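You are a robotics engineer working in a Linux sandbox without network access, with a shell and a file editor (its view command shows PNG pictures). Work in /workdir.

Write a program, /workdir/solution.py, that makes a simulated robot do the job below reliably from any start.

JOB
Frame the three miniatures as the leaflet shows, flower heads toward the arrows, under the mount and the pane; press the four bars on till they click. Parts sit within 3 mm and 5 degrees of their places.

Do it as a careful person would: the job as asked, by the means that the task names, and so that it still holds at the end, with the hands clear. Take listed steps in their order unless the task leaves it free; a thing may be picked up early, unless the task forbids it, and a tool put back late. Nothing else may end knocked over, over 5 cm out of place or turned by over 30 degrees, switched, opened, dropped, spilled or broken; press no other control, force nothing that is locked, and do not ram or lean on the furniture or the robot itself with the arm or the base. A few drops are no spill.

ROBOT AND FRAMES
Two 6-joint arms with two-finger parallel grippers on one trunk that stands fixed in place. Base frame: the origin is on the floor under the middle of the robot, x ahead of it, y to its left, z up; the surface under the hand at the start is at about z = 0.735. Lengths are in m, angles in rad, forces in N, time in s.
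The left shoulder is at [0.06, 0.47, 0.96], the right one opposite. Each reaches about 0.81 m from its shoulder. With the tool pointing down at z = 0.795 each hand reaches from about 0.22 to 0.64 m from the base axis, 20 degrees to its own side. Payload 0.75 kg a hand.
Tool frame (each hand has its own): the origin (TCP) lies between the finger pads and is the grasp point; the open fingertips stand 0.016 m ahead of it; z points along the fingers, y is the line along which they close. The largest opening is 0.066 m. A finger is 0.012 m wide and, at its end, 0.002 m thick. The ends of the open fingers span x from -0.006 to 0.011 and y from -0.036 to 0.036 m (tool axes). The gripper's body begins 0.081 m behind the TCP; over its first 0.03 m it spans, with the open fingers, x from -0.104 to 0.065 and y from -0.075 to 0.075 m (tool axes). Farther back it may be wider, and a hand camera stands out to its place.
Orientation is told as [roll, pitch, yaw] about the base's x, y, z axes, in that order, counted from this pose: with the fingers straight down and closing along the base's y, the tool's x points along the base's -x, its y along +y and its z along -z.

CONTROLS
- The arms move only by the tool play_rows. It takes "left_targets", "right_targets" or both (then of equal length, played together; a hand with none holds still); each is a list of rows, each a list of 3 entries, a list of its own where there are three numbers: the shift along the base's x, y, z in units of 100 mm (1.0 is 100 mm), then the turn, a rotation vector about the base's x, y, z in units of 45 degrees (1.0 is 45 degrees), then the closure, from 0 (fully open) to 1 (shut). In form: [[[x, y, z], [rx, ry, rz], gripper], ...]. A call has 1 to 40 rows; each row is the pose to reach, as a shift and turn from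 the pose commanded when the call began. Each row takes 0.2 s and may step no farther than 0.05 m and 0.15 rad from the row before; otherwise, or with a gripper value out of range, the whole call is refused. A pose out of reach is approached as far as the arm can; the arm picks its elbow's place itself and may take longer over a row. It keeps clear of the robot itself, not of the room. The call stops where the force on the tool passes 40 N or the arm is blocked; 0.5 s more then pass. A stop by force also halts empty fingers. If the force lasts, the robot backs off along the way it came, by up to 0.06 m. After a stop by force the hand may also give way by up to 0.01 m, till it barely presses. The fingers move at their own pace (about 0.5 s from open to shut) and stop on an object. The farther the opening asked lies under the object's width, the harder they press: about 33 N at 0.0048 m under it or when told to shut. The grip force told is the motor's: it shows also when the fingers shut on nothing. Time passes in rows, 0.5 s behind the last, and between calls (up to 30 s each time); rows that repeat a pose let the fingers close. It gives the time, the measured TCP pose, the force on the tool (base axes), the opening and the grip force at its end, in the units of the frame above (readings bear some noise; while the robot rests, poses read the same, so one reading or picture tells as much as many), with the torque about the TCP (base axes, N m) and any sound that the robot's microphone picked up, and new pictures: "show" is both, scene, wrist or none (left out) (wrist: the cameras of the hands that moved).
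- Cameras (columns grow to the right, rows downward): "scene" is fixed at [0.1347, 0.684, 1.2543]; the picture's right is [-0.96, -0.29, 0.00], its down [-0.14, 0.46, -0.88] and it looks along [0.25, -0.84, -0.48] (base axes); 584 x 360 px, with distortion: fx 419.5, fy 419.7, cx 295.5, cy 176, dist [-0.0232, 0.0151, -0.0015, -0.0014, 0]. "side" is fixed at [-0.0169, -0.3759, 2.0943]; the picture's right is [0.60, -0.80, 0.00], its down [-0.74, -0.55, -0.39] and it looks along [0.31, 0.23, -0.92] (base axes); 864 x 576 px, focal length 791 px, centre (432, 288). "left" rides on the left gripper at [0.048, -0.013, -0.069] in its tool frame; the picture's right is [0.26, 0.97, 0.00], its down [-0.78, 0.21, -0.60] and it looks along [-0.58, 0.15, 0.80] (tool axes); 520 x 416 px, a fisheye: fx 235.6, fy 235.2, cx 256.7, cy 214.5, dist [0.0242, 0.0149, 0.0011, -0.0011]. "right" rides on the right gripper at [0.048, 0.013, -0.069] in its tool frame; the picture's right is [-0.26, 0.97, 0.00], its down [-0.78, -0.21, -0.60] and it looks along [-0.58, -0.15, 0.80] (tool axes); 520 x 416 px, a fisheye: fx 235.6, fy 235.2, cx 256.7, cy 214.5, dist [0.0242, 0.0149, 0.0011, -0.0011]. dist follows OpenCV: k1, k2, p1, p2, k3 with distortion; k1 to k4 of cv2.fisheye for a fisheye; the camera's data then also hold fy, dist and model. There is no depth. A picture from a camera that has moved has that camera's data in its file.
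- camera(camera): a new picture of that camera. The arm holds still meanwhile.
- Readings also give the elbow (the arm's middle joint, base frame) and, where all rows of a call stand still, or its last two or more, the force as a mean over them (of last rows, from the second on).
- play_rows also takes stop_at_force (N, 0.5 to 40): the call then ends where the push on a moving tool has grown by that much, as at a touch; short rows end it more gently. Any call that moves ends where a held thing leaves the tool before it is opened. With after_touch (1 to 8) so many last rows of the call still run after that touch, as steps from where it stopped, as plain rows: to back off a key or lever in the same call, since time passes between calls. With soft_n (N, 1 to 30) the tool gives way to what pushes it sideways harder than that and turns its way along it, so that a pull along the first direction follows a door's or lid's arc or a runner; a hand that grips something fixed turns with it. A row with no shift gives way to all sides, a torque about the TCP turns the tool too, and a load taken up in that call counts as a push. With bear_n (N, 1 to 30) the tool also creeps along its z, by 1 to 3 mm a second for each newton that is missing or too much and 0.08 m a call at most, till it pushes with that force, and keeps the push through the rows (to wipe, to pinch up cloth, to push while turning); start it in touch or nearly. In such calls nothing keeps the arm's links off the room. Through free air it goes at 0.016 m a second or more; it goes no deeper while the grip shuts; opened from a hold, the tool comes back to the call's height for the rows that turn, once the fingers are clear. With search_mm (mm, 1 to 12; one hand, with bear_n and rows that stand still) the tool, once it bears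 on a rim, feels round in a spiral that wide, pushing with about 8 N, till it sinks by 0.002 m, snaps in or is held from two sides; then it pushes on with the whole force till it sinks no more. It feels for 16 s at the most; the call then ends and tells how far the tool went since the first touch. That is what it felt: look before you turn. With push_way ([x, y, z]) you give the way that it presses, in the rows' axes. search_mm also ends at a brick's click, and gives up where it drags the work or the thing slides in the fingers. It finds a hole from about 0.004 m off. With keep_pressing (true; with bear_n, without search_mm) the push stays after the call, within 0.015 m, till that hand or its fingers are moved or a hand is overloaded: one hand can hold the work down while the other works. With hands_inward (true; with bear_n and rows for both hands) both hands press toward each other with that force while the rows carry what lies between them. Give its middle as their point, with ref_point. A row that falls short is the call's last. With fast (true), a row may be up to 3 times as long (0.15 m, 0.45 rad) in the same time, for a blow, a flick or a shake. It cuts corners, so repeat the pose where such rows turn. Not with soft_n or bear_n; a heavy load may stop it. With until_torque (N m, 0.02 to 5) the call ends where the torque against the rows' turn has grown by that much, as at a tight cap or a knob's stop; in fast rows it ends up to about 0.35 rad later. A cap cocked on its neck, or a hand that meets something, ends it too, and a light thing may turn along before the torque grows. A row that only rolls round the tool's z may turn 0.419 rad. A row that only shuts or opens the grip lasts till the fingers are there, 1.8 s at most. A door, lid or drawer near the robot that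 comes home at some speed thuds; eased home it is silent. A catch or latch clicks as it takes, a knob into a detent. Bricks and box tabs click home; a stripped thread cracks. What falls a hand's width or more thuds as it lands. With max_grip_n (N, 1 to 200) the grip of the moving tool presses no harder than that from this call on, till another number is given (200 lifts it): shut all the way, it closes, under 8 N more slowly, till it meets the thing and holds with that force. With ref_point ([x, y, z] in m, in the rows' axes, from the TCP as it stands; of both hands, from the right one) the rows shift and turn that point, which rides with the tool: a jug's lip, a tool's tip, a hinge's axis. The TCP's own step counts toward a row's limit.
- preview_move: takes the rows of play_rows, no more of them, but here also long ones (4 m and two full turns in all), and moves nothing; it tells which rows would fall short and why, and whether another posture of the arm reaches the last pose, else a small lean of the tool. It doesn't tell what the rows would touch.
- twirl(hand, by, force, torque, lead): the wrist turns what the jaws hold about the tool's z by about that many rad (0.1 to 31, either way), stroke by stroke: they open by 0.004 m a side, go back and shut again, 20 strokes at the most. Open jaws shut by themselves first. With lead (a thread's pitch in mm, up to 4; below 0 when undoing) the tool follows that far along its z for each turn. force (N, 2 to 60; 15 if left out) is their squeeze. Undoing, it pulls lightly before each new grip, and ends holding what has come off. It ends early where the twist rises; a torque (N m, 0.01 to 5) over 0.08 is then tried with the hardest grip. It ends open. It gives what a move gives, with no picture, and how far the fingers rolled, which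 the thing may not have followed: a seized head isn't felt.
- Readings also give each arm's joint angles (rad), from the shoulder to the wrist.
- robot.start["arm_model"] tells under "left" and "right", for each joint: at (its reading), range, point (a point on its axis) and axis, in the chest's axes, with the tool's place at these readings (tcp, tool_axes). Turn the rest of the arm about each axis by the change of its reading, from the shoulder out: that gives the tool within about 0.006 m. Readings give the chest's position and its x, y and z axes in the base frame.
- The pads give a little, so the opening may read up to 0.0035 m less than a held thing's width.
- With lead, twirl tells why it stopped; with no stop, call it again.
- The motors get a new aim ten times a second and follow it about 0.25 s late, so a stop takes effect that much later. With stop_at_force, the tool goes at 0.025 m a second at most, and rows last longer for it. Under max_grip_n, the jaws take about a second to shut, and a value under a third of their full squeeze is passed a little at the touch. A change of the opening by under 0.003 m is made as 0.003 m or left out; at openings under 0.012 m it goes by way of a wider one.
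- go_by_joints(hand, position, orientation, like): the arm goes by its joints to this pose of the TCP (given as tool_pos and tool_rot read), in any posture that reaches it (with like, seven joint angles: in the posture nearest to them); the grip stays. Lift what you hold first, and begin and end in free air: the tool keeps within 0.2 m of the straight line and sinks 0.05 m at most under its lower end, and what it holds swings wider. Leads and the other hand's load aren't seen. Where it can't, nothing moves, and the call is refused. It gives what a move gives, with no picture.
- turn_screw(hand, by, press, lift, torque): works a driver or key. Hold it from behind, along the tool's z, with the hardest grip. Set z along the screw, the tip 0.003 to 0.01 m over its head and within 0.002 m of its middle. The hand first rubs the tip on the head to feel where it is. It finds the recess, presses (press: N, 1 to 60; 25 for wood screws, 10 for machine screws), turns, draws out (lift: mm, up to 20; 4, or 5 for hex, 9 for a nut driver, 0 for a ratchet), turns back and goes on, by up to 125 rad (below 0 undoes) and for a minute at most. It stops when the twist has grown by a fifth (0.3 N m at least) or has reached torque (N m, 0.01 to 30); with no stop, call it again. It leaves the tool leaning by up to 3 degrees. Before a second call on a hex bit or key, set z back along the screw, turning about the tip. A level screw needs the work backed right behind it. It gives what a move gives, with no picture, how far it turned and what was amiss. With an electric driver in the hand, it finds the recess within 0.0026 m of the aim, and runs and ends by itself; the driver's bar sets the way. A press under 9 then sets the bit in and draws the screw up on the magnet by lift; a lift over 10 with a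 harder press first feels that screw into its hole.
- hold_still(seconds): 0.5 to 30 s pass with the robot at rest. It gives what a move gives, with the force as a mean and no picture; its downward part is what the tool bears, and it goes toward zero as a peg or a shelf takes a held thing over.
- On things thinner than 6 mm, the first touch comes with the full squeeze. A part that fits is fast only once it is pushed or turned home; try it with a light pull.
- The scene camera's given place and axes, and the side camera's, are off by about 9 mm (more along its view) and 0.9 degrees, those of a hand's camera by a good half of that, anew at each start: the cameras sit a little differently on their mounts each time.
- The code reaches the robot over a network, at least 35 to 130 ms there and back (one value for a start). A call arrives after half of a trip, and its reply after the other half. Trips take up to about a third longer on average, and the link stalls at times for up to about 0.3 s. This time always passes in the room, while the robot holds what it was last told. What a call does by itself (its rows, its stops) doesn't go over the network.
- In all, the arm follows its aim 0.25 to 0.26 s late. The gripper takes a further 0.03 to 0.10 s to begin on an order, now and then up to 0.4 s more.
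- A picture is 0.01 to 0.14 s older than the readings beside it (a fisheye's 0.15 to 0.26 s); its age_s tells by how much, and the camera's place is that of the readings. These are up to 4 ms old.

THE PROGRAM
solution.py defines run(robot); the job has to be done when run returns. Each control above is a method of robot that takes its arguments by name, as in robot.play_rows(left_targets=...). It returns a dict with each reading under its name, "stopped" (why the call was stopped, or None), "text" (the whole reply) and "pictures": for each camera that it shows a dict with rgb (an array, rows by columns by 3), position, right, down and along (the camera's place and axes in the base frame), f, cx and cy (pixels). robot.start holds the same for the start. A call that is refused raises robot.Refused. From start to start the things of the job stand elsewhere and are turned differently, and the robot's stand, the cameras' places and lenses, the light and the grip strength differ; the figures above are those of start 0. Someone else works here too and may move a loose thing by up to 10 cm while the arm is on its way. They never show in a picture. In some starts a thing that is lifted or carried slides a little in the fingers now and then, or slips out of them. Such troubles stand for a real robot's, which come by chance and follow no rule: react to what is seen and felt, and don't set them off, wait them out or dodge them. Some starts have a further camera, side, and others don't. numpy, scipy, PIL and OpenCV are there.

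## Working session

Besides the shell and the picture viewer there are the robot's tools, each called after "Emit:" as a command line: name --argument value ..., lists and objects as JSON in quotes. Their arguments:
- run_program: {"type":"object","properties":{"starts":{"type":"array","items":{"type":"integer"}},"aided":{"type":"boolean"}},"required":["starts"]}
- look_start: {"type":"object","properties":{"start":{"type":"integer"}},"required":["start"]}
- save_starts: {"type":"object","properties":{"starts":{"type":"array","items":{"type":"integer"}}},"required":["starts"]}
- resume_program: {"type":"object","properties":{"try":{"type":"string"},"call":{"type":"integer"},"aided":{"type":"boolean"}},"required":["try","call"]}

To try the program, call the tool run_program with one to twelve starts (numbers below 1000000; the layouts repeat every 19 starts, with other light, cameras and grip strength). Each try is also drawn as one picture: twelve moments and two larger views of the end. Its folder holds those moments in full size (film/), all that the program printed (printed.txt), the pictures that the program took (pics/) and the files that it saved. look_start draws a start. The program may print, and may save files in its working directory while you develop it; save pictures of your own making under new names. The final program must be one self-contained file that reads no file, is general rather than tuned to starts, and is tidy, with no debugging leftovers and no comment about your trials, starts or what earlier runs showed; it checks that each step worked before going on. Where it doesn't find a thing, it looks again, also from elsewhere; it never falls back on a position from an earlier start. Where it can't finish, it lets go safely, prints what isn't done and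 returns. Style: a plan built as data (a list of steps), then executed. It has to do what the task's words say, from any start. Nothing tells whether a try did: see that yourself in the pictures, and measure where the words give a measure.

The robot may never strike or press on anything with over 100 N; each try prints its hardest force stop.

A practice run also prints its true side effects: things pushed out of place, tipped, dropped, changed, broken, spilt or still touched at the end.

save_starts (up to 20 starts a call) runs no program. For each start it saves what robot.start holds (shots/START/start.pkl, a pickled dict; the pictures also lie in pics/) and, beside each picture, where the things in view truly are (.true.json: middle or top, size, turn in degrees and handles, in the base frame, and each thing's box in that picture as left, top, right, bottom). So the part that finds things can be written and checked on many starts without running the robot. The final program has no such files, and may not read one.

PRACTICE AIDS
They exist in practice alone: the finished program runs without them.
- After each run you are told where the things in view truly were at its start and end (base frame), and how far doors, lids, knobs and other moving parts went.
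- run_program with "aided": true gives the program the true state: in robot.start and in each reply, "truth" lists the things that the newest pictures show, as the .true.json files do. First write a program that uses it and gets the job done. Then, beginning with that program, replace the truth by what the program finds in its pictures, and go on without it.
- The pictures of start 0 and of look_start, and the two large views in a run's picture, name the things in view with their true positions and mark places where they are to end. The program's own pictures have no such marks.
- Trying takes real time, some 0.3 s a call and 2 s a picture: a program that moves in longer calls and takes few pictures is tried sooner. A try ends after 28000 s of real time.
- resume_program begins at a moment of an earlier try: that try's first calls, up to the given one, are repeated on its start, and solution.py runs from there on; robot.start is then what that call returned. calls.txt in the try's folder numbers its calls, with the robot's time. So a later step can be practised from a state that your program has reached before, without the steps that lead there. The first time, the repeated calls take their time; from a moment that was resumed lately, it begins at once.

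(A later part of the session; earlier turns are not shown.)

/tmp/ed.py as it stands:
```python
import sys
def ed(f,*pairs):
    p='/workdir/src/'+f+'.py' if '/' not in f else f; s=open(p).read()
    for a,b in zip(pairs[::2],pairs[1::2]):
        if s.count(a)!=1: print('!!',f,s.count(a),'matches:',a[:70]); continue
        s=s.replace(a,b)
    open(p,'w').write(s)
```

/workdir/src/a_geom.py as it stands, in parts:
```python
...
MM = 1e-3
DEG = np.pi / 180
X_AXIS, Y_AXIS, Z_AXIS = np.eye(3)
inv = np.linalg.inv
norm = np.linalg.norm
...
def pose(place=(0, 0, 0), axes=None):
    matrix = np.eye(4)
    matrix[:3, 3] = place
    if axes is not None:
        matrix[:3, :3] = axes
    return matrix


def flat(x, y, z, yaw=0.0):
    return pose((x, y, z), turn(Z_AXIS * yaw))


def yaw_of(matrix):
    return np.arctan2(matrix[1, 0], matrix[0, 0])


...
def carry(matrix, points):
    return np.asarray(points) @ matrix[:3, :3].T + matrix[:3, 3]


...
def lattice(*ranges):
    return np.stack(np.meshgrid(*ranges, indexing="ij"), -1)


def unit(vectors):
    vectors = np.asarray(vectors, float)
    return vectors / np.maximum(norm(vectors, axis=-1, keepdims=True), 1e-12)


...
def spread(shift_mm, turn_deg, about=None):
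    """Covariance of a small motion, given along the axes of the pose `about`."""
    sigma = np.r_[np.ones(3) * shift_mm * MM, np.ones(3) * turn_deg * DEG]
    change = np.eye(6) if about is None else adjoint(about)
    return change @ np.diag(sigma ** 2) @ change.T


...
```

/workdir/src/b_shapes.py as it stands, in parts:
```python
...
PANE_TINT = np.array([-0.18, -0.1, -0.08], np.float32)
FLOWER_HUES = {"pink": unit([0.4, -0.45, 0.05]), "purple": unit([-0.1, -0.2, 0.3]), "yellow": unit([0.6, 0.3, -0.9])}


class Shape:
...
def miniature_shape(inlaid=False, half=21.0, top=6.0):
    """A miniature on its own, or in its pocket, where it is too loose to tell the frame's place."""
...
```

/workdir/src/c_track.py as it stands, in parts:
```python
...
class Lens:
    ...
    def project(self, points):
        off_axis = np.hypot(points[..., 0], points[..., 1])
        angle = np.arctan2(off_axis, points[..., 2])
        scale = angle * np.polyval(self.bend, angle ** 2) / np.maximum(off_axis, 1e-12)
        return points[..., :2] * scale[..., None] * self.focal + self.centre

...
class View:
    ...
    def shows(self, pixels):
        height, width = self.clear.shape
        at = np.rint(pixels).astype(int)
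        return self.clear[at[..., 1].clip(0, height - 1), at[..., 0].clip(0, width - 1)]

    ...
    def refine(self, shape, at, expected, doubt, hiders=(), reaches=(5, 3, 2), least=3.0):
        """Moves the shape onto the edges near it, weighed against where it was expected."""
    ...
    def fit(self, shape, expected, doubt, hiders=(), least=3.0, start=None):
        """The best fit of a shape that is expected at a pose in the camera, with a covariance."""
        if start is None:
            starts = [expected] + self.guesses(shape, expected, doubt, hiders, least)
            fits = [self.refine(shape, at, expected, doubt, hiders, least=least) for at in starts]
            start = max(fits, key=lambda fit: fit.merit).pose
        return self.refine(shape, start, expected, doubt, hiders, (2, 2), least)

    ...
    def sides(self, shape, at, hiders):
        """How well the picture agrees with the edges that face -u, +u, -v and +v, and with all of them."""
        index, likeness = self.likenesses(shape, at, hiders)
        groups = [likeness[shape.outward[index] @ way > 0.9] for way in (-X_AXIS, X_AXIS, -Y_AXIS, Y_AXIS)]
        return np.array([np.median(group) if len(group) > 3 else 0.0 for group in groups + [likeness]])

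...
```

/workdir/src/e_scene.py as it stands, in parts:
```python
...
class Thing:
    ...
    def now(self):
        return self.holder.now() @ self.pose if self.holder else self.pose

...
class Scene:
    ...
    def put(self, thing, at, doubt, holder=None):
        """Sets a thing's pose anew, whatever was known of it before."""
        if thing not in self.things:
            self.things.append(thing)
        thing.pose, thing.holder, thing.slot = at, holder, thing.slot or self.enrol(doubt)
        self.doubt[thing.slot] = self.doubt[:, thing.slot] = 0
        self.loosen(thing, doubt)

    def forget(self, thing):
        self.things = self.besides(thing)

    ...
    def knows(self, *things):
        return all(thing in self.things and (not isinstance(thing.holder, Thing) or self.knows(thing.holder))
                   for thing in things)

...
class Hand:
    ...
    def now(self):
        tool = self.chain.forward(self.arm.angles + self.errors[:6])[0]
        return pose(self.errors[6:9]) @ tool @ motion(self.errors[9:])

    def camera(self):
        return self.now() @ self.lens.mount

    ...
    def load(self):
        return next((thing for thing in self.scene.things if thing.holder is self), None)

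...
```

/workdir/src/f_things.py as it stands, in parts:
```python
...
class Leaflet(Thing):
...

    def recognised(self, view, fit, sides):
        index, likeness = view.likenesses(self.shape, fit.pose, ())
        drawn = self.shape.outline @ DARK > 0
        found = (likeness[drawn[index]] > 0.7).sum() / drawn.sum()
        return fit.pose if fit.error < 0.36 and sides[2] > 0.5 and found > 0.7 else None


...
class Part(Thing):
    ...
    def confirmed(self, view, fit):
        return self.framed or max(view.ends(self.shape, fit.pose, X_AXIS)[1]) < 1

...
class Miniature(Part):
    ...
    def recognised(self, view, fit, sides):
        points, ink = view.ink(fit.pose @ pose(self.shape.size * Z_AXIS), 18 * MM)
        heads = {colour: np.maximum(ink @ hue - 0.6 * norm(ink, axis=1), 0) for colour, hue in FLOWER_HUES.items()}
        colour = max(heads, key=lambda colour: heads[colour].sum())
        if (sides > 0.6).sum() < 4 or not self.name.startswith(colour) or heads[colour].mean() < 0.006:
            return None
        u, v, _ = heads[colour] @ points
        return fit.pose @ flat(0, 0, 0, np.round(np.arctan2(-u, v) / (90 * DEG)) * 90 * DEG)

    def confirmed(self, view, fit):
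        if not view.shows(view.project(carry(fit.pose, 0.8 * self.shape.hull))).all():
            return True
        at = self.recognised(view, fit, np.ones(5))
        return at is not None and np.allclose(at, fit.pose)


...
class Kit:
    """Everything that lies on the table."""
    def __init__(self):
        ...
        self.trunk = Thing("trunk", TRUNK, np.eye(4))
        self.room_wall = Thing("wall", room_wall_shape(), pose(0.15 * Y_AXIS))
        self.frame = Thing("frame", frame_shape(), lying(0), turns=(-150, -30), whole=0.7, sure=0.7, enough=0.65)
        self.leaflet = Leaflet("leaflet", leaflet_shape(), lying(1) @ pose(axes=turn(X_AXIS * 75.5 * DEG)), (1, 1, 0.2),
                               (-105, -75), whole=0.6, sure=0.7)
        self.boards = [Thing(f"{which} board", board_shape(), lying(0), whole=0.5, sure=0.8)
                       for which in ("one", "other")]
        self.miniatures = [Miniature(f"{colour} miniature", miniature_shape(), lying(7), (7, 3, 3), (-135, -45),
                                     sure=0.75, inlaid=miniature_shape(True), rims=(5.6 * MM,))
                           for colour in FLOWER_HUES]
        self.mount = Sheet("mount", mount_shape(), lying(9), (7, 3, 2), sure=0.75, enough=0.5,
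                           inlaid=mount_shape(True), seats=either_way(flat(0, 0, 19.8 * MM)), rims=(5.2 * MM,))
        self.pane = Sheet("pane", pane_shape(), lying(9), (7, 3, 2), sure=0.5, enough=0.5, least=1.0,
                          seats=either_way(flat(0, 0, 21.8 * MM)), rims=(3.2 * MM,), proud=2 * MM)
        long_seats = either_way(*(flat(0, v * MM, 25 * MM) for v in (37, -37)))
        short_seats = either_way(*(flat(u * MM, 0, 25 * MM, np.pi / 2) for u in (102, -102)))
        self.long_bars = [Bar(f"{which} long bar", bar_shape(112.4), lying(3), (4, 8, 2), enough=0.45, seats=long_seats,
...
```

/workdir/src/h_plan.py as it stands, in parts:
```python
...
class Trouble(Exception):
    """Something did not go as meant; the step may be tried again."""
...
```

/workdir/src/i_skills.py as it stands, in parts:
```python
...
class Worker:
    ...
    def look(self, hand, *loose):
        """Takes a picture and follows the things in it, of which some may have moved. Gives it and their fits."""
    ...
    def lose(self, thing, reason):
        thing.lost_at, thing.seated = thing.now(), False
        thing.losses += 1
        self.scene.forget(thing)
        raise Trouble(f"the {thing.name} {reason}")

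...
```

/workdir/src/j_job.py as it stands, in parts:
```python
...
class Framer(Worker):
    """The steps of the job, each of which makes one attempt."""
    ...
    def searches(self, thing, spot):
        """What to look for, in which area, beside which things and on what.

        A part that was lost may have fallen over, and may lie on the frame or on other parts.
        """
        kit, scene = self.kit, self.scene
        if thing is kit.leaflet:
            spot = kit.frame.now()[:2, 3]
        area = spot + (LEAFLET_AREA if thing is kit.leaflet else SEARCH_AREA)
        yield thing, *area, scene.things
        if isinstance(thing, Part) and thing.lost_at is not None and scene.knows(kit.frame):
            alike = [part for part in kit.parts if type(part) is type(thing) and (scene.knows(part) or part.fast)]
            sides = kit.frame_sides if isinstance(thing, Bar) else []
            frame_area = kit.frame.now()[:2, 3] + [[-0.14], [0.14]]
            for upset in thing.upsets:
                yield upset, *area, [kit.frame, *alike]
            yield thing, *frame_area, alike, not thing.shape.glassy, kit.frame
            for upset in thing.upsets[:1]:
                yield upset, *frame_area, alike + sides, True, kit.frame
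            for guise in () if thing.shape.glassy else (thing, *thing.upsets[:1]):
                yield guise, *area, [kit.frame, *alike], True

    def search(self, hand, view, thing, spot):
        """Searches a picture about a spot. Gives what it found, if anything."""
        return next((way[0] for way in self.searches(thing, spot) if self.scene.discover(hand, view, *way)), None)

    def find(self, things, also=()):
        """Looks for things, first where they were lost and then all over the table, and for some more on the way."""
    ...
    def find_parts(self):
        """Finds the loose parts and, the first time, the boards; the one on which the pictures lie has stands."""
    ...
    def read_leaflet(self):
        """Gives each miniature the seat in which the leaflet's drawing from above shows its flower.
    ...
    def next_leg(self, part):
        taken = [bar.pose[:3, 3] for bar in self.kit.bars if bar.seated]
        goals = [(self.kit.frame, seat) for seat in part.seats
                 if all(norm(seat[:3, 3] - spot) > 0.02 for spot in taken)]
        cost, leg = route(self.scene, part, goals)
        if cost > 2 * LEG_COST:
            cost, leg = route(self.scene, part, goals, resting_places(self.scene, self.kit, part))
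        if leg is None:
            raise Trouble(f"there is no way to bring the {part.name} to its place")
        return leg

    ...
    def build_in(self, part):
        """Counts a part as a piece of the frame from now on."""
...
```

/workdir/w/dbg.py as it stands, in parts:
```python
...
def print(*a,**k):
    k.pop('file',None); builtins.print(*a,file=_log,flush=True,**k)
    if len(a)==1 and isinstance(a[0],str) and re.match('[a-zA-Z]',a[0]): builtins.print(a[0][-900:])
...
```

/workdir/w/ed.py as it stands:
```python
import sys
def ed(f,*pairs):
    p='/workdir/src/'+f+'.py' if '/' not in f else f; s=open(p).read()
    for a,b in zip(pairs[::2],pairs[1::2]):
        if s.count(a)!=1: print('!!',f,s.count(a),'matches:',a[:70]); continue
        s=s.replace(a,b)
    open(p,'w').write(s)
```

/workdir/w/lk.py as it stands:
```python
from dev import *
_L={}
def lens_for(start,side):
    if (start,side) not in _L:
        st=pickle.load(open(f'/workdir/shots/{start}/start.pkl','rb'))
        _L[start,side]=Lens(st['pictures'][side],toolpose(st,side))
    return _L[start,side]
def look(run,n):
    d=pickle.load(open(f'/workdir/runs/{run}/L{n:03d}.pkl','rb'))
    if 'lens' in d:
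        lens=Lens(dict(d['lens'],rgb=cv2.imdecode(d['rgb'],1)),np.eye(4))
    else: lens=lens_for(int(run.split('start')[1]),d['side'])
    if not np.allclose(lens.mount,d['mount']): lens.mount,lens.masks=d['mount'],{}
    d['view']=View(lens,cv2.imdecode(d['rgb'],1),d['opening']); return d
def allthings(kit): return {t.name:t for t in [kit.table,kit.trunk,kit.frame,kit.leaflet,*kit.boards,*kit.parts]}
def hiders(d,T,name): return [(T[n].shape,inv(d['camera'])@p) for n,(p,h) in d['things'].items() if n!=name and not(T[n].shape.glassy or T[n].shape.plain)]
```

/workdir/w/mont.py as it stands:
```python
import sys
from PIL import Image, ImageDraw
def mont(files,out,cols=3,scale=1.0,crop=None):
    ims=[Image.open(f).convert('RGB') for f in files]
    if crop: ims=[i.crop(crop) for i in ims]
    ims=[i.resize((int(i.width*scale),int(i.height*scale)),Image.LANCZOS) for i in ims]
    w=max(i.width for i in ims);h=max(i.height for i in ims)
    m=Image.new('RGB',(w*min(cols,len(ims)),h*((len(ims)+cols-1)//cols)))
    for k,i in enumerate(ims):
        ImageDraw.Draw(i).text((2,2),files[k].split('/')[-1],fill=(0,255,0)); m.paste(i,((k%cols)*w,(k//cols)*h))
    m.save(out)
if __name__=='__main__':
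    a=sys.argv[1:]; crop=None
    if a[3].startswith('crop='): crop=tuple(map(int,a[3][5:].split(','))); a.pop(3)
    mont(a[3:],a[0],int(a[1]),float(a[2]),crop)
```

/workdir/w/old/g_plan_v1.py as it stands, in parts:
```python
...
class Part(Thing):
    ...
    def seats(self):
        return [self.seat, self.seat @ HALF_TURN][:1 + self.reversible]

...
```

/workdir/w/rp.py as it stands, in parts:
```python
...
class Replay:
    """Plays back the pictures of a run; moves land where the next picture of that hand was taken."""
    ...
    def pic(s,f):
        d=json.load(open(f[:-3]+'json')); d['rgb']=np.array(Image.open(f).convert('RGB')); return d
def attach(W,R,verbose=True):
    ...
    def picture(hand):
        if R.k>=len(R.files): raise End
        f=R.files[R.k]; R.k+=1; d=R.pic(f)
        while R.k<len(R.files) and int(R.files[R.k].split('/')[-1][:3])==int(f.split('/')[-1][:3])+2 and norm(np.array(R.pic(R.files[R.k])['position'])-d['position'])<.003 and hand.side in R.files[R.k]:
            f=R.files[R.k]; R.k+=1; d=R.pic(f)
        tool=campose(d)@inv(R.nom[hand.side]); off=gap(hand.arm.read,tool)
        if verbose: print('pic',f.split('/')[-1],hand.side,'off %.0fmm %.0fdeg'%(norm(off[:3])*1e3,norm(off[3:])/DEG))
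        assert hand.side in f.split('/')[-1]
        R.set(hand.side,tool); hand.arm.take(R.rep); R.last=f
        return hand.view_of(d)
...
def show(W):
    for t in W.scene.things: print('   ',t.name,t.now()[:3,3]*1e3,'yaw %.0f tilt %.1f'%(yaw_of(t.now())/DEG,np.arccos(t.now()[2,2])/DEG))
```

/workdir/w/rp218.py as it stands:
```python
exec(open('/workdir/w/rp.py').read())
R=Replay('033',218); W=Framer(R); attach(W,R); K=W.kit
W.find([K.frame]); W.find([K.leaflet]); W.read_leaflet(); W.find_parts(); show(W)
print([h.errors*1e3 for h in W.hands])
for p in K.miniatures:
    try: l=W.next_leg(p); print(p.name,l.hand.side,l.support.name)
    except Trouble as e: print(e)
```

View /workdir/w/a.png

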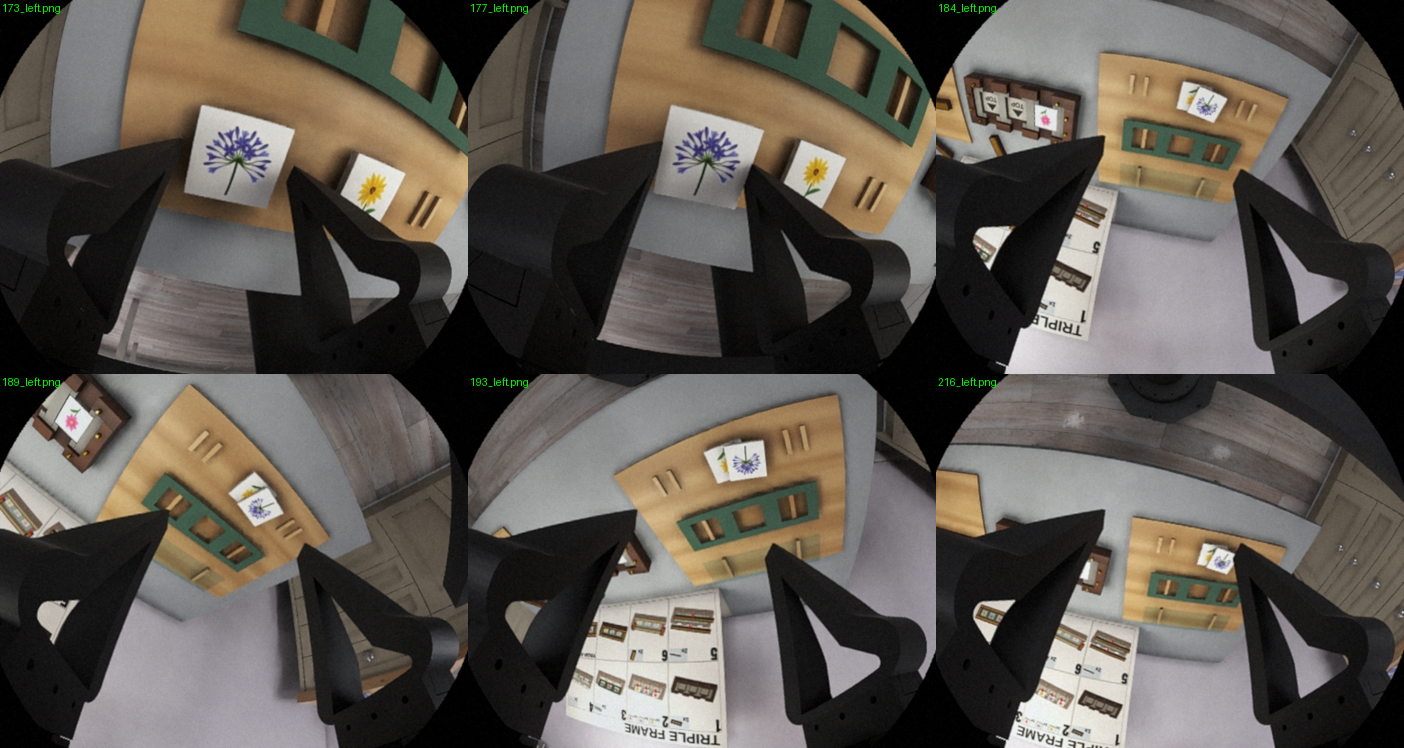

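```bash
cd /workdir/w; export OMP_NUM_THREADS=1 OPENBLAS_NUM_THREADS=1; cat > m2.py <<'E'
from dev import *
D=pickle.load(open('m1.pkl','rb')); ims=[]
side=np.linspace(-.018,.018,21); pts=lattice(side,side,[0.]).reshape(-1,3)
for c,h in FLOWER_HUES.items():
    X=[d for d in D if d[2].startswith(c)]
    ink=np.array([d[4] for d in X]); logs=np.array([d[5] for d in X]); dist=np.array([d[3] for d in X])
    heads=np.maximum(ink@h-.6*norm(ink,axis=2),0); m=heads.mean(1)
    cen=heads@pts/heads.sum(1)[:,None]
    rad=np.sqrt((heads*((pts[None]-cen[:,None])**2).sum(2)).sum(1)/heads.sum(1))
    print(c,len(X),'mean pct',np.percentile(m,[0,.5,1,2,5,25,50,100]).round(3).tolist())
    print('   centre',(np.percentile(cen[:,:2],[0,1,50,99,100],axis=0).T*1e3).round(1).tolist(),'rad',np.percentile(rad*1e3,[0,1,50,99,100]).round(1).tolist())
    o=np.argsort(m)[:5]; print('   ',[(X[k][0],X[k][1],round(m[k],3),round(dist[k],2)) for k in o])
    ims.append(np.hstack([cv2.resize((np.exp(l)-10).reshape(21,21,3)[...,::-1].clip(0,255).astype(np.uint8),None,fx=8,fy=8,interpolation=cv2.INTER_NEAREST) for l in [logs.mean(0)]+[logs[k] for k in o]]))
cv2.imwrite('a.png',np.vstack(ims))
print(np.percentile([d[6] for d in D],[0,1,5,50,95,100])*1e3)
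E
python3 m2.py
cat > rp218b.py <<'E'
exec(open('/workdir/w/rp.py').read())
R=Replay('033',218); W=Framer(R); attach(W,R,False); K=W.kit
_r=Miniature.recognised
def rec(self,view,fit,sides):
    at=_r(self,view,fit,sides)
    if at is not None:
        pts,ink=view.ink(at@pose(self.shape.size*Z_AXIS),18*MM); h=np.maximum(ink@FLOWER_HUES[self.name.split()[0]]-.6*norm(ink,axis=1),0); c=h@pts/h.sum()
        print(self.name,R.last[-12:],'mean %.3f'%h.mean(),c*1e3,'rad %.1f'%(1e3*np.sqrt(h@((pts-c)**2).sum(1)/h.sum())),sides,fit.share,fit.error,fit.found)
    return at
Miniature.recognised=rec
W.find([K.frame]); W.find([K.leaflet]); W.read_leaflet(); W.find_parts()
E
python3 rp218b.py
```

```text
pink 488 mean pct [0.001, 0.014, 0.018, 0.021, 0.028, 0.036, 0.039, 0.045]
   centre [[-5.3, -1.5, -0.1, 0.6, 1.0], [-5.5, 4.1, 4.4, 4.8, 5.4]] rad [5.8, 6.3, 6.9, 7.7, 16.4]
    [('025_start110', 21, np.float64(0.001), np.float64(0.19)), ('015_start73', 26, np.float64(0.01), np.float64(0.26)), ('015_start73', 27, np.float64(0.014), np.float64(0.26)), ('015_start73', 22, np.float64(0.014), np.float64(0.26)), ('015_start73', 21, np.float64(0.015), np.float64(0.27))]
purple 179 mean pct [0.005, 0.006, 0.007, 0.009, 0.01, 0.014, 0.015, 0.023]
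   centre [[-2.9, -2.7, -0.2, 0.6, 0.7], [4.7, 4.9, 5.4, 6.7, 7.3]] rad [8.8, 9.1, 9.6, 10.4, 10.6]
    [('015_start67', 29, np.float64(0.005), np.float64(0.47)), ('015_start67', 28, np.float64(0.006), np.float64(0.47)), ('015_start67', 27, np.float64(0.007), np.float64(0.47)), ('025_start109', 25, np.float64(0.009), np.float64(0.38)), ('025_start109', 23, np.float64(0.009), np.float64(0.38))]
yellow 230 mean pct [0.006, 0.016, 0.023, 0.036, 0.05, 0.067, 0.076, 0.105]
   centre [[-1.9, -1.4, -0.2, 0.4, 6.6], [2.7, 3.1, 4.0, 4.3, 12.8]] rad [6.2, 6.3, 6.7, 9.6, 11.1]
    [('026_start120', 11, np.float64(0.006), np.float64(0.3)), ('026_start120', 10, np.float64(0.015), np.float64(0.38)), ('015_start67', 29, np.float64(0.022), np.float64(0.39)), ('015_start67', 28, np.float64(0.026), np.float64(0.39)), ('015_start67', 27, np.float64(0.028), np.float64(0.4))]
[734.02 734.45 744.37 745.95 775.38 798.1 ]
pink miniature 034_left.png mean 0.032 [-0.21  4.48  0.  ] rad 6.9 [1. 1. 1. 1. 1.] 1.0 0.06507298014343196 28
yellow miniature 040_left.png mean 0.007 [-1.58  8.82  0.  ] rad 14.9 [1.   0.85 0.83 0.93 0.91] 0.9618743254648727 0.41420462821058085 32
purple miniature 042_left.png mean 0.015 [-0.22  5.25  0.  ] rad 9.7 [1. 1. 1. 1. 1.] 1.0 0.07178666432210515 33
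```

View /workdir/w/a.png

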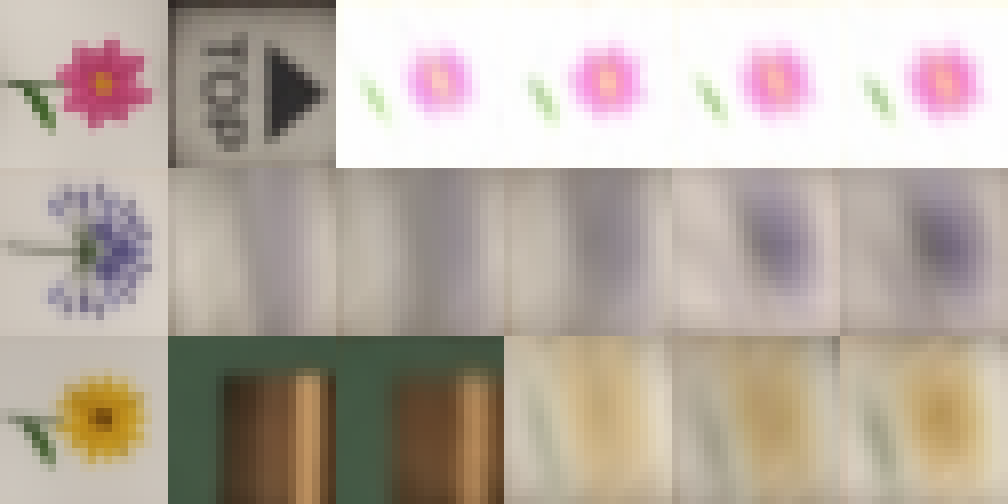

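```bash
cd /workdir; export OMP_NUM_THREADS=1 OPENBLAS_NUM_THREADS=1; cat > w/tr.py <<'E'
import sys,glob,json,numpy as np
run=sys.argv[1]; a,b=int(sys.argv[2]),int(sys.argv[3])
for f in sorted(glob.glob(f'/workdir/runs/{run}/pics/*.json')):
    n=int(f.split('/')[-1].split('_')[0])
    if a<=n<=b and('left' in f or 'right' in f):
        d=json.load(open(f)); R=np.array([d['right'],d['down'],d['along']]).T; s=1 if 'left' in f else -1
        M=np.array([[.26*s,.97,0],[-.78,.21*s,-.6],[-.58,.15*s,.8]]).T; T=R@np.linalg.inv(M); p=np.array(d['position'])-T@[.048,-.013*s,-.069]
        print('%d%s(%.0f,%.0f,%.0f|%.0f,%.0f)'%(n,'l' if s>0 else 'r',*(p*1e3),np.degrees(np.arctan2(-T[0,1],T[1,1])),np.degrees(np.arcsin(T[2,0]))),end=' ')
E
python3 w/tr.py 033_start211 100 260; echo; echo; awk '{d=$2-p; p=$2; printf "%s:%.1f%s ", $1,d,substr($4,1,1)}' runs/033_start211/calls.txt | tr ' ' '\n' | sed -n '100,230p' | tr '\n' ' '
```

```text
100l(309,248,795|95,37) 102l(308,248,795|95,37) 105l(418,-106,806|97,34) 107l(419,-107,785|97,35) 113l(419,-108,772|97,35) 116l(419,-108,772|97,35) 118l(420,-108,772|97,35) 120l(419,-107,783|97,35) 130l(419,-108,774|97,35) 132l(419,-107,773|97,35) 134l(419,-107,769|97,35) 136l(419,-106,766|97,35) 138l(419,-106,766|97,35) 141l(419,-106,763|97,35) 144l(414,-100,767|97,33) 149r(414,-121,842|94,-4) 151r(414,-121,842|94,-4) 153r(413,-117,789|93,-4) 156r(412,-116,774|93,-4) 161r(412,-116,766|94,-4) 162r(412,-116,766|94,-4) 164r(412,-116,766|94,-4) 166r(413,-116,794|94,-4) 168r(413,-116,794|94,-4) 170r(418,-126,810|94,-3) 172r(418,-126,810|94,-3) 175r(412,-118,785|93,-3) 177r(412,-118,784|93,-3) 185r(412,-117,774|93,-4) 187r(412,-117,775|93,-4) 189r(413,-116,771|93,-4) 192r(413,-116,771|93,-4) 194r(413,-116,771|93,-4) 201r(412,-117,775|94,-3) 203r(412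,-117,774|94,-3) 205r(413,-116,771|93,-3) 207r(413,-116,771|93,-3) 210r(413,-115,771|93,-3) 219r(413,-117,775|93,-3) 229r(412,-117,775|93,-3) 234r(412,-116,775|93,-4) 236r(412,-116,776|93,-4) 238r(411,-117,771|93,-3) 240r(412,-116,768|93,-4) 242r(412,-116,768|93,-4) 244r(412,-117,766|93,-3) 248r(412,-116,799|93,-3) 251l(302,172,836|95,25) 253l(306,171,787|95,25) 256l(307,169,773|95,25) 259l(308,169,764|95,26) 260l(308,169,764|95,26) 

100:0.1c 101:1.5p 102:1.0p 103:1.0p 104:1.0p 105:1.0p 106:1.0p 107:1.0p 108:1.0p 109:0.1c 110:1.3p 111:0.1c 112:1.6p 113:0.1c 114:1.6p 115:0.1c 116:1.1h 117:0.1c 118:1.5p 119:0.1c 120:6.2p 121:1.4p 122:0.1c 123:1.7p 124:6.3p 125:4.4p 126:0.1c 127:1.0h 128:0.1c 129:1.9p 130:0.1c 131:1.6p 132:1.0p 133:0.1c 134:1.2p 135:1.1p 136:1.0p 137:0.0c 138:0.4c 139:1.8p 140:0.1c 141:1.5p 142:0.1c 143:1.1h 144:0.1c 145:2.6p 146:0.1c 147:1.1h 148:0.1c 149:1.8p 150:0.1c 151:1.1h 152:0.1c 153:1.6p 154:1.0p 155:1.0p 156:1.0p 157:1.0p 158:1.0p 159:1.0p 160:0.1c 161:1.1h 162:0.1c 163:1.3p 164:0.1c 165:1.5p 166:0.1c 167:1.6p 168:0.1c 169:1.4p 170:1.0p 171:1.0p 172:1.0p 173:1.1p 174:1.0p 175:0.0c 176:1.1h 177:0.1c 178:1.4p 179:0.1c 180:1.5p 181:0.1c 182:1.6p 183:0.1c 184:1.6p 185:1.0p 186:1.0p 187:1.0p 188:1.0p 189:1.0p 190:1.0p 191:1.0p 192:0.1c 193:1.3p 194:1.0p 195:1.0p 196:1.0p 197:1.2p 198:1.0p 199:1.0p 200:1.0p 201:0.1c 202:1.2p 203:1.0p 204:1.0p 205:1.0p 206:0.2c 207:1.1h 208:0.0c 209:1.3p 210:0.1c 211:1.4p 212:0.1c 213:1.1h 214:0.1c 215:1.4p 216:0.1c 217:2.4p 218:1.2p 219:0.0c 220:5.5p 221:4.1p 222:0.1c 223:1.6p 224:0.1c 225:1.4p 226:0.1c 227:1.1p 228:1.0p 229:0.1c 230:0.2c 
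```

```bash
cd /workdir; export OMP_NUM_THREADS=1 OPENBLAS_NUM_THREADS=1; python3 w/tr.py 033_start211 40 104; echo; P=runs/033_start211/pics; python3 w/mont.py w/a.png 3 0.9 $P/100_left.png $P/130_left.png $P/136_left.png $P/141_left.png $P/144_left.png $P/151_right.png
```

```text
41r(306,72,785|-89,19) 43r(307,70,769|-88,19) 47r(307,72,759|-89,19) 48r(307,72,760|-89,19) 50r(307,72,760|-89,19) 52r(307,71,790|-89,19) 55r(417,-188,808|-85,20) 57r(417,-188,807|-86,20) 59r(417,-188,785|-86,20) 62r(418,-188,773|-85,19) 65r(419,-188,772|-85,20) 67r(419,-188,770|-85,20) 69r(418,-188,767|-85,19) 71r(418,-188,767|-85,19) 73r(419,-187,765|-85,20) 77r(418,-188,799|-85,20) 81l(306,248,839|95,36) 83l(305,249,839|95,36) 85l(308,248,790|95,36) 89l(308,248,774|95,37) 92l(308,248,774|95,37) 95l(310,248,765|95,37) 96l(310,248,765|95,37) 98l(310,248,766|96,37) 100l(309,248,795|95,37) 102l(308,248,795|95,37) 
```

View /workdir/w/a.png

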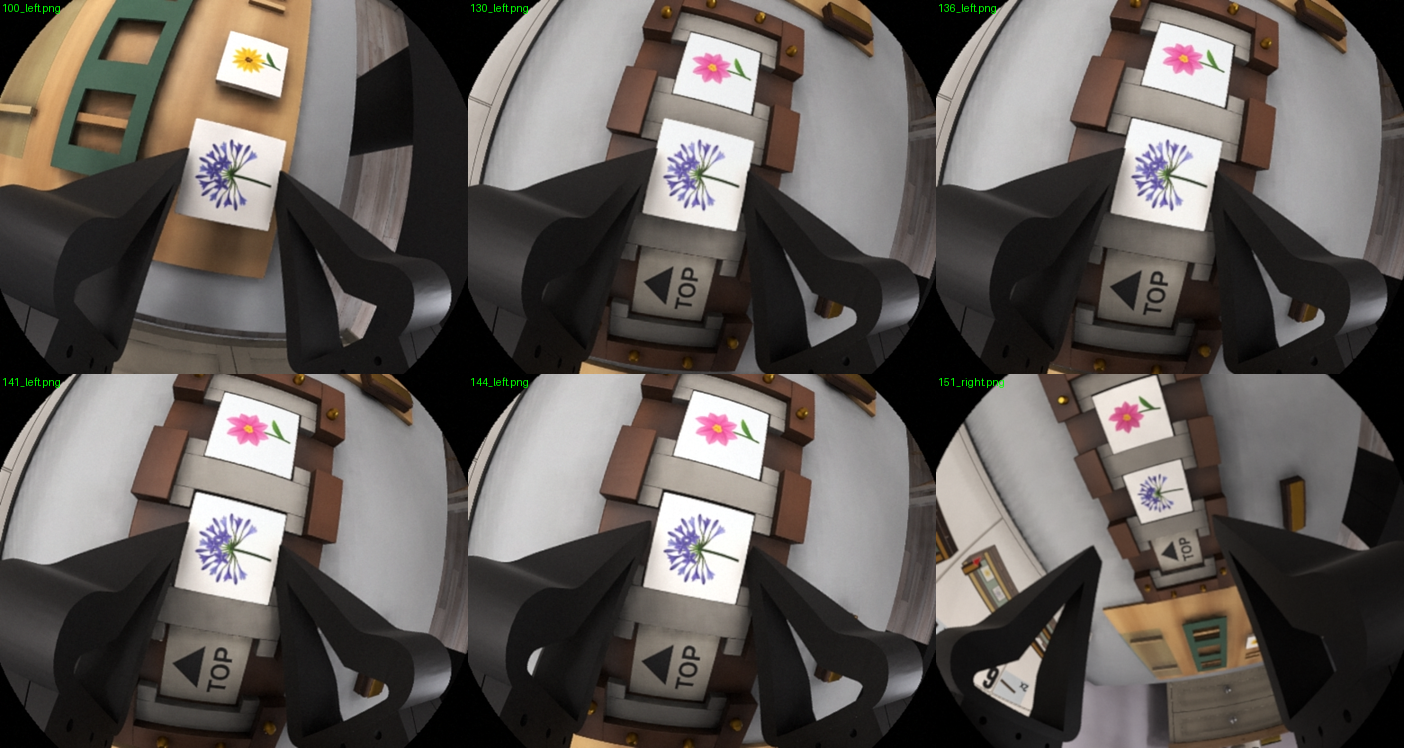

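```bash
cd /workdir/w; export OMP_NUM_THREADS=1 OPENBLAS_NUM_THREADS=1; python3 - <<'E'
from ed import ed
ed('f_things','''    def recognised(self, view, fit, sides):
        points, ink = view.ink(fit.pose @ pose(self.shape.size * Z_AXIS), 18 * MM)
''','''    def recognised(self, view, fit, sides):
        """A white square is known by a flower's head of the right hue, size and place, which also tells its top."""
        points, ink = view.ink(fit.pose @ pose(self.shape.size * Z_AXIS), 18 * MM)
''','''        if (sides > 0.6).sum() < 4 or not self.name.startswith(colour) or heads[colour].mean() < 0.006:
            return None
        u, v, _ = heads[colour] @ points
        return fit.pose @ flat(0, 0, 0, np.round(np.arctan2(-u, v) / (90 * DEG)) * 90 * DEG)
''','''        if (sides[:4] > 0.6).sum() < 2 or not self.name.startswith(colour) or heads[colour].mean() < 0.006:
            return None
        middle = np.average(points, 0, heads[colour])
        radius = np.sqrt(np.average(norm(points - middle, axis=1) ** 2, 0, heads[colour]))
        upright = flat(0, 0, 0, np.round(np.arctan2(-middle[0], middle[1]) / (90 * DEG)) * 90 * DEG)
        return fit.pose @ upright if norm(middle - carry(upright, FLOWER_HEAD)) < 3 * MM and radius < 12 * MM else None
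''','''                                     sure=0.75, inlaid=miniature_shape(True)''','''                                     sure=0.6, inlaid=miniature_shape(True)''')
ed('b_shapes','''unit([0.6, 0.3, -0.9])}
''','''unit([0.6, 0.3, -0.9])}
FLOWER_HEAD = 4.7 * MM * Y_AXIS
''')
ed('j_job','''        A part that was lost may have fallen over, and may lie on the frame or on other parts.
''','''        A part that was lost may have fallen over, and may lie on the frame or on other parts. Those of its own kind
        are masked lest they be taken for it, but for the miniatures, which their flowers tell apart.
''','''            alike = [part for part in kit.parts if type(part) is type(thing) and (scene.knows(part) or part.fast)]
''','''            alike = [part for part in kit.parts if type(part) is type(thing) is not Miniature
                     and (scene.knows(part) or part.fast)]
''','''        if leg is None:
            raise Trouble(f"there is no way to bring the {part.name} to its place")
''','''        if leg is None and part.holder not in self.hands:
            self.lose(part, "cannot be got at where it seemed to lie")
        if leg is None:
            raise Trouble(f"there is no way to bring the {part.name} to its place")
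''')
E
python3 rp218.py | tail -12
cat > rp215.py <<'E'
exec(open('/workdir/w/rp.py').read())
R=Replay('033',215); W=Framer(R); attach(W,R,False); K=W.kit
W.find([K.frame]); W.find([K.leaflet]); W.read_leaflet(); W.find_parts(); print(R.last)
p,q=K.miniatures[:2]; W.scene.put(p,p.seats[0],spread(1,1),K.frame); W.build_in(p)
for n in(184,189,193,216,221):
    R.k=[k for k,f in enumerate(R.files) if '%03d_'%n in f][0]; h=W.hands[0]
    W.scene.forget(q); q.lost_at=flat(.42,.25,.8); v=W.look(h)[0]; t0=time.time(); g=W.search(h,v,q,np.array([.42,.25]))
    print(n,g and (g.name,g.now()[:3,3]*1e3,yaw_of(g.now())/DEG,np.arccos(g.now()[2,2])/DEG),K.miniatures[2].now()[:3,3]*1e3,'%.0fs'%(time.time()-t0))
    if g is q: l=W.next_leg(q); print('   ',l.hand.side,l.support.name,l.grip[:3,3]*1e3)
E
python3 rp215.py
```

```text
pic 011_right.png right off 1mm 0deg
pic 013_right.png right off 1mm 1deg
pic 016_right.png right off 4mm 0deg
pic 021_right.png right off 2mm 0deg
pic 024_right.png right off 2mm 0deg
pic 027_right.png right off 2mm 0deg
pic 030_right.png right off 2mm 0deg
pic 034_left.png left off 4mm 0deg
pic 037_left.png left off 2mm 0deg
pic 040_left.png left off 3mm 0deg
pic 042_left.png left off 3mm 0deg
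pic 045_left.png right off 302mm 90degTraceback (most recent call last):
  File "/workdir/w/rp218.py", line 3, in <module>
    W.find([K.frame]); W.find([K.leaflet]); W.read_leaflet(); W.find_parts(); show(W)
                                                              ~~~~~~~~~~~~^^
  File "/workdir/src/j_job.py", line 76, in find_parts
    self.find(kit.loose_parts(), kit.boards)
    ~~~~~~~~~^^^^^^^^^^^^^^^^^^^^^^^^^^^^^^^
  File "/workdir/src/j_job.py", line 63, in find
    hand, view = self.look_at(spot, *way)
                 ~~~~~~~~~~~~^^^^^^^^^^^^
  File "/workdir/src/j_job.py", line 22, in look_at
    return hand, self.look(hand)[0]
                 ~~~~~~~~~^^^^^^
  File "/workdir/src/i_skills.py", line 21, in look
    view, fits, load = hand.picture(), {}, hand.load()
                       ~~~~~~~~~~~~^^
  File "<string>", line 31, in picture
AssertionError
Traceback (most recent call last):
  File "/workdir/w/rp215.py", line 3, in <module>
    W.find([K.frame]); W.find([K.leaflet]); W.read_leaflet(); W.find_parts(); print(R.last)
                                            ~~~~~~~~~~~~~~^^
  File "/workdir/src/j_job.py", line 114, in read_leaflet
    self.lose(leaflet, "could not be read")
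    ~~~~~~~~~^^^^^^^^^^^^^^^^^^^^^^^^^^^^^^
  File "/workdir/src/i_skills.py", line 34, in lose
    raise Trouble(f"the {thing.name} {reason}")
Trouble: the leaflet could not be read
```

```bash
cd /workdir/w; export OMP_NUM_THREADS=1 OPENBLAS_NUM_THREADS=1; cat > rp218b.py <<'E'
exec(open('/workdir/w/rp.py').read())
R=Replay('033',218); W=Framer(R); attach(W,R,False); K=W.kit
_r=Miniature.recognised
def rec(self,view,fit,sides):
    at=_r(self,view,fit,sides)
    pts,ink=view.ink(fit.pose@pose(self.shape.size*Z_AXIS),18*MM); h=np.maximum(ink@FLOWER_HUES[self.name.split()[0]]-.6*norm(ink,axis=1),0)+1e-9; c=h@pts/h.sum()
    if 'left' in R.last: print(at is not None,self.name,R.last[-12:],(W.hands[0].camera()@fit.pose)[:3,3]*1e3,'mean %.3f'%h.mean(),c*1e3,'rad %.1f'%(1e3*np.sqrt(h@((pts-c)**2).sum(1)/h.sum())),sides,'%.2f'%fit.share,fit.found)
    return at
Miniature.recognised=rec
W.find([K.frame]); W.find([K.leaflet]); W.read_leaflet()
try: W.find_parts()
except AssertionError: pass
show(W)
E
python3 rp218b.py > o1.txt 2>&1 &
sed -i 's/attach(W,R,False)/attach(W,R,True)/' rp215.py; python3 rp215.py 2>&1 | head -12; python3 tr.py 033_start215 1 60; wait; cat o1.txt
```

```text
pic 006_right.png right off 3mm 0deg
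pic 009_right.png right off 1mm 0deg
pic 011_right.png right off 2mm 0deg
pic 014_right.png right off 71mm 23deg
Traceback (most recent call last):
  File "/workdir/w/rp215.py", line 3, in <module>
    W.find([K.frame]); W.find([K.leaflet]); W.read_leaflet(); W.find_parts(); print(R.last)
                                            ~~~~~~~~~~~~~~^^
  File "/workdir/src/j_job.py", line 114, in read_leaflet
    self.lose(leaflet, "could not be read")
    ~~~~~~~~~^^^^^^^^^^^^^^^^^^^^^^^^^^^^^^
  File "/workdir/src/i_skills.py", line 34, in lose
4r(299,-34,968|0,0) 6r(299,-34,968|0,0) 9r(302,-31,971|0,-0) 11r(537,-261,862|2,-40) 14r(536,-261,862|2,-40) 16r(553,-193,874|-21,-40) 18r(553,-193,874|-21,-40) 21r(300,-28,973|-2,-1) 23r(300,-28,974|-2,-1) 26r(432,-79,959|-2,-20) 29r(438,-278,958|-2,-21) 32r(456,-470,953|-2,-24) 34r(455,-470,953|-2,-24) 37r(299,-422,971|-2,-1) 39r(299,-422,971|-2,-1) 42r(300,-221,969|-2,-0) 46l(299,100,971|-0,0) 49l(407,201,960|-2,-17) 52l(425,137,835|90,35) 54l(425,137,835|90,35) 56l(423,137,786|91,35) 59l(424,137,769|91,35) True pink miniature 034_left.png [247.66 273.77 743.87] mean 0.032 [-0.21  4.48  0.  ] rad 6.9 [1. 1. 1. 1. 1.] 1.00 28
False purple miniature 034_left.png [295.6  231.27 740.24] mean 0.000 [ 8.65 -5.6   0.  ] rad 7.7 [0.43 0.91 0.54 0.31 0.53] 0.61 17
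False purple miniature 034_left.png [334.2  231.02 739.54] mean 0.000 [12.26  9.61  0.  ] rad 7.6 [ 0.96  0.89 -0.26  0.49  0.61] 0.65 18
False purple miniature 034_left.png [357.21 230.61 741.04] mean 0.000 [10.29 -3.15  0.  ] rad 18.5 [ 0.91  0.91  0.47 -0.1   0.54] 0.68 16
False yellow miniature 034_left.png [295.6  231.27 740.24] mean 0.007 [-2.33  5.85  0.  ] rad 16.4 [0.43 0.91 0.54 0.31 0.53] 0.61 17
False yellow miniature 034_left.png [334.2  231.02 739.54] mean 0.016 [-4.32 -5.87  0.  ] rad 13.8 [ 0.96  0.89 -0.26  0.49  0.61] 0.65 18
False yellow miniature 034_left.png [357.21 230.61 741.04] mean 0.015 [-4.3  2.7  0. ] rad 12.9 [ 0.91  0.91  0.47 -0.1   0.54] 0.68 16
False purple miniature 037_left.png [391.13 233.19 741.39] mean 0.000 [15.76 -7.58  0.  ] rad 5.3 [0.14 0.87 0.5  0.21 0.38] 0.61 23
False purple miniature 037_left.png [390.52 233.   743.72] mean 0.000 [15.7  -7.28  0.  ] rad 5.2 [0.14 0.87 0.51 0.21 0.41] 0.63 24
False purple miniature 037_left.png [391.63 265.98 742.35] mean 0.000 [10.06  0.15  0.  ] rad 13.6 [ 0.05 -0.05  0.82  0.31  0.25] 0.61 22
False yellow miniature 037_left.png [391.13 233.19 741.39] mean 0.007 [-2.33  5.29  0.  ] rad 15.8 [0.14 0.87 0.5  0.21 0.38] 0.61 23
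False yellow miniature 037_left.png [390.52 233.   743.72] mean 0.007 [-2.39  4.91  0.  ] rad 16.0 [0.14 0.87 0.51 0.21 0.41] 0.63 24
False yellow miniature 037_left.png [391.63 265.98 742.35] mean 0.004 [-5.12 -9.74  0.  ] rad 13.2 [ 0.05 -0.05  0.82  0.31  0.25] 0.61 22
False purple miniature 040_left.png [415.76 271.57 731.99] mean 0.000 [ 11.38 -14.89   0.  ] rad 5.4 [1.   0.85 0.83 0.93 0.91] 0.96 32
False yellow miniature 040_left.png [415.76 271.57 731.99] mean 0.007 [-1.58  8.82  0.  ] rad 14.9 [1.   0.85 0.83 0.93 0.91] 0.96 32
False purple miniature 042_left.png [247.66 352.9  744.61] mean 0.000 [15.26  1.3   0.  ] rad 10.4 [1. 1. 1. 1. 1.] 1.00 35
False purple miniature 042_left.png [247.61 352.91 744.52] mean 0.000 [15.3   1.34  0.  ] rad 10.4 [1. 1. 1. 1. 1.] 1.00 35
True purple miniature 042_left.png [247.98 433.17 745.49] mean 0.015 [-0.22  5.25  0.  ] rad 9.7 [1. 1. 1. 1. 1.] 1.00 33
True yellow miniature 042_left.png [247.67 352.89 744.59] mean 0.071 [-0.16  3.94  0.  ] rad 6.8 [1. 1. 1. 1. 1.] 1.00 35
    table [  0.   0. 735.] yaw 0 tilt 0.0
    trunk [0. 0. 0.] yaw 0 tilt 0.0
    frame [337.73  55.36 735.35] yaw -98 tilt 0.0
    leaflet [503.69  58.29 736.95] yaw -91 tilt 75.8
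    wall [657.83  59.79   1.38] yaw -91 tilt 0.6
    one board [ 330.05 -230.64  734.73] yaw -86 tilt 0.1
    first long bar [ 354.83 -229.34  740.51] yaw -86 tilt 0.6
    first short bar [ 218.26 -226.81  741.15] yaw -145 tilt 2.1
    second long bar [ 414.48 -224.47  740.95] yaw -86 tilt 1.7
    second short bar [454.44  44.08 735.16] yaw -23 tilt 1.6
    other board [332.91 352.29 734.76] yaw -90 tilt 0.0
    pink miniature [247.28 272.62 745.61] yaw -90 tilt 0.2
    mount [332.89 352.09 751.15] yaw -90 tilt 0.4
    purple miniature [248.02 433.14 745.51] yaw -90 tilt 0.3
    yellow miniature [247.68 352.89 744.61] yaw -90 tilt 0.0
```

```bash
cd /workdir/w; export OMP_NUM_THREADS=1 OPENBLAS_NUM_THREADS=1; python3 - <<'E'
from ed import ed
ed('f_things','''        """A white square is known by a flower's head of the right hue, size and place, which also tells its top."""
''','''        """It is a white square with a flower's head of the right hue, size and place, which also tells its top.

        One that was lost may lie on another, where some of its sides don't show.
        """
''','''        if (sides[:4] > 0.6).sum() < 2 or not self.name.startswith(colour) or heads[colour].mean() < 0.006:
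            return None
''','''        outlined = (sides > 0.6).sum() >= (4 if self.lost_at is None else 2)
        if not outlined or not self.name.startswith(colour) or heads[colour].mean() < 0.006:
            return None
''','''        return fit.pose @ upright if norm(middle - carry(upright, FLOWER_HEAD)) < 3 * MM and radius < 12 * MM else None
''','''        flowered = norm(middle - carry(upright, FLOWER_HEAD)) < 3 * MM and abs(radius - FLOWER_RADII[colour]) < 2 * MM
        return fit.pose @ upright if flowered else None
''')
ed('b_shapes','''FLOWER_HEAD =''','''FLOWER_RADII = {"pink": 7 * MM, "purple": 9.6 * MM, "yellow": 7 * MM}
FLOWER_HEAD =''')
ed('/workdir/w/rp.py','''        while R.k<len(R.files) and int(R.files[R.k].split('/')[-1][:3])==int(f.split('/')[-1][:3])+2 and norm(np.array(R.pic(R.files[R.k])['position'])-d['position'])<.003 and hand.side in R.files[R.k]:
''','''        while R.k<len(R.files) and R.held[R.k]:
''','''        s.k=0;''','''        calls=[l.split()[-1] for l in open(f'/workdir/runs/{run}_start{S}/calls.txt')]; s.held=[calls[k-1]=='hold_still' for k,c in enumerate(calls) if c=='camera']; assert len(s.held)==len(s.files)
        s.k=0;''')
E
sed -i 's/attach(W,R,True)/attach(W,R,False)/' rp215.py; python3 rp215.py 2>&1 | tail -14 > o1.txt &
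cat > m3.py <<'E'
from lk import *
import os
K=Kit(); T=allthings(K); n_all=0
for run in sorted(os.listdir('/workdir/runs')):
    if run[:3] not in('025','026'): continue
    for n in range(1,75):
        try: d=look(run,n)
        except Exception as e: continue
        v=d['view']
        for m in K.miniatures:
            if m.name not in d['things']: continue
            at=inv(d['camera'])@d['things'][m.name][0]
            if at[2,3]<0 or norm(at[:3,3])>.33 or not v.shows(v.project(carry(at,.8*m.shape.hull))).all(): continue
            f=v.refine(m.shape,at,at,spread(.5,.5)); n_all+=1
            if not m.confirmed(v,f): print(run,n,m.name,'%.2f'%norm(at[:3,3]),f.share,d['things'][m.name][1])
print(n_all)
E
python3 m3.py; wait; cat o1.txt
```

```text
025_start110 21 pink miniature 0.19 0.4938925592230062 frame
026_start114 37 purple miniature 0.22 0.11484463472460754 table
026_start120 11 yellow miniature 0.30 0.41302221849038717 None
026_start120 37 yellow miniature 0.23 0.2543805906808729 None
026_start120 73 yellow miniature 0.16 0.31437802750328475 None
026_start125 40 purple miniature 0.12 0.009384836281590347 table
026_start125 49 purple miniature 0.10 0.9753643750421434 hand
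026_start125 50 purple miniature 0.10 1.0 hand
026_start126 59 yellow miniature 0.10 1.0 hand
026_start126 60 yellow miniature 0.10 1.0 hand
026_start126 64 yellow miniature 0.10 1.0 hand
1260
/workdir/runs/033_start215/pics/049_left.png
184 ('purple miniature', array([425.  , 226.39, 749.65]), np.float64(-95.67437687516927), np.float64(1.5540189080080848)) [422.08 207.03 745.99] 3s
    left table [-7.81  0.   16.97]
189 ('purple miniature', array([423.88, 226.37, 751.93]), np.float64(-95.84984487400038), np.float64(0.08462044599438585)) [421.74 207.23 746.14] 4s
    left table [-0.   -6.52 17.17]
193 ('purple miniature', array([424.35, 225.99, 750.77]), np.float64(-95.79594653401264), np.float64(0.6923997372701713)) [421.42 207.2  746.47] 3s
    left table [-6.52  0.   17.17]
216 None [421.64 207.2  746.46] 3s
221 ('purple miniature', array([427.  , 222.9 , 745.27]), np.float64(-93.97912273469895), np.float64(5.705629416893951)) [422.33 206.76 746.44] 3s
    left table [-13.21   0.    16.21]
```

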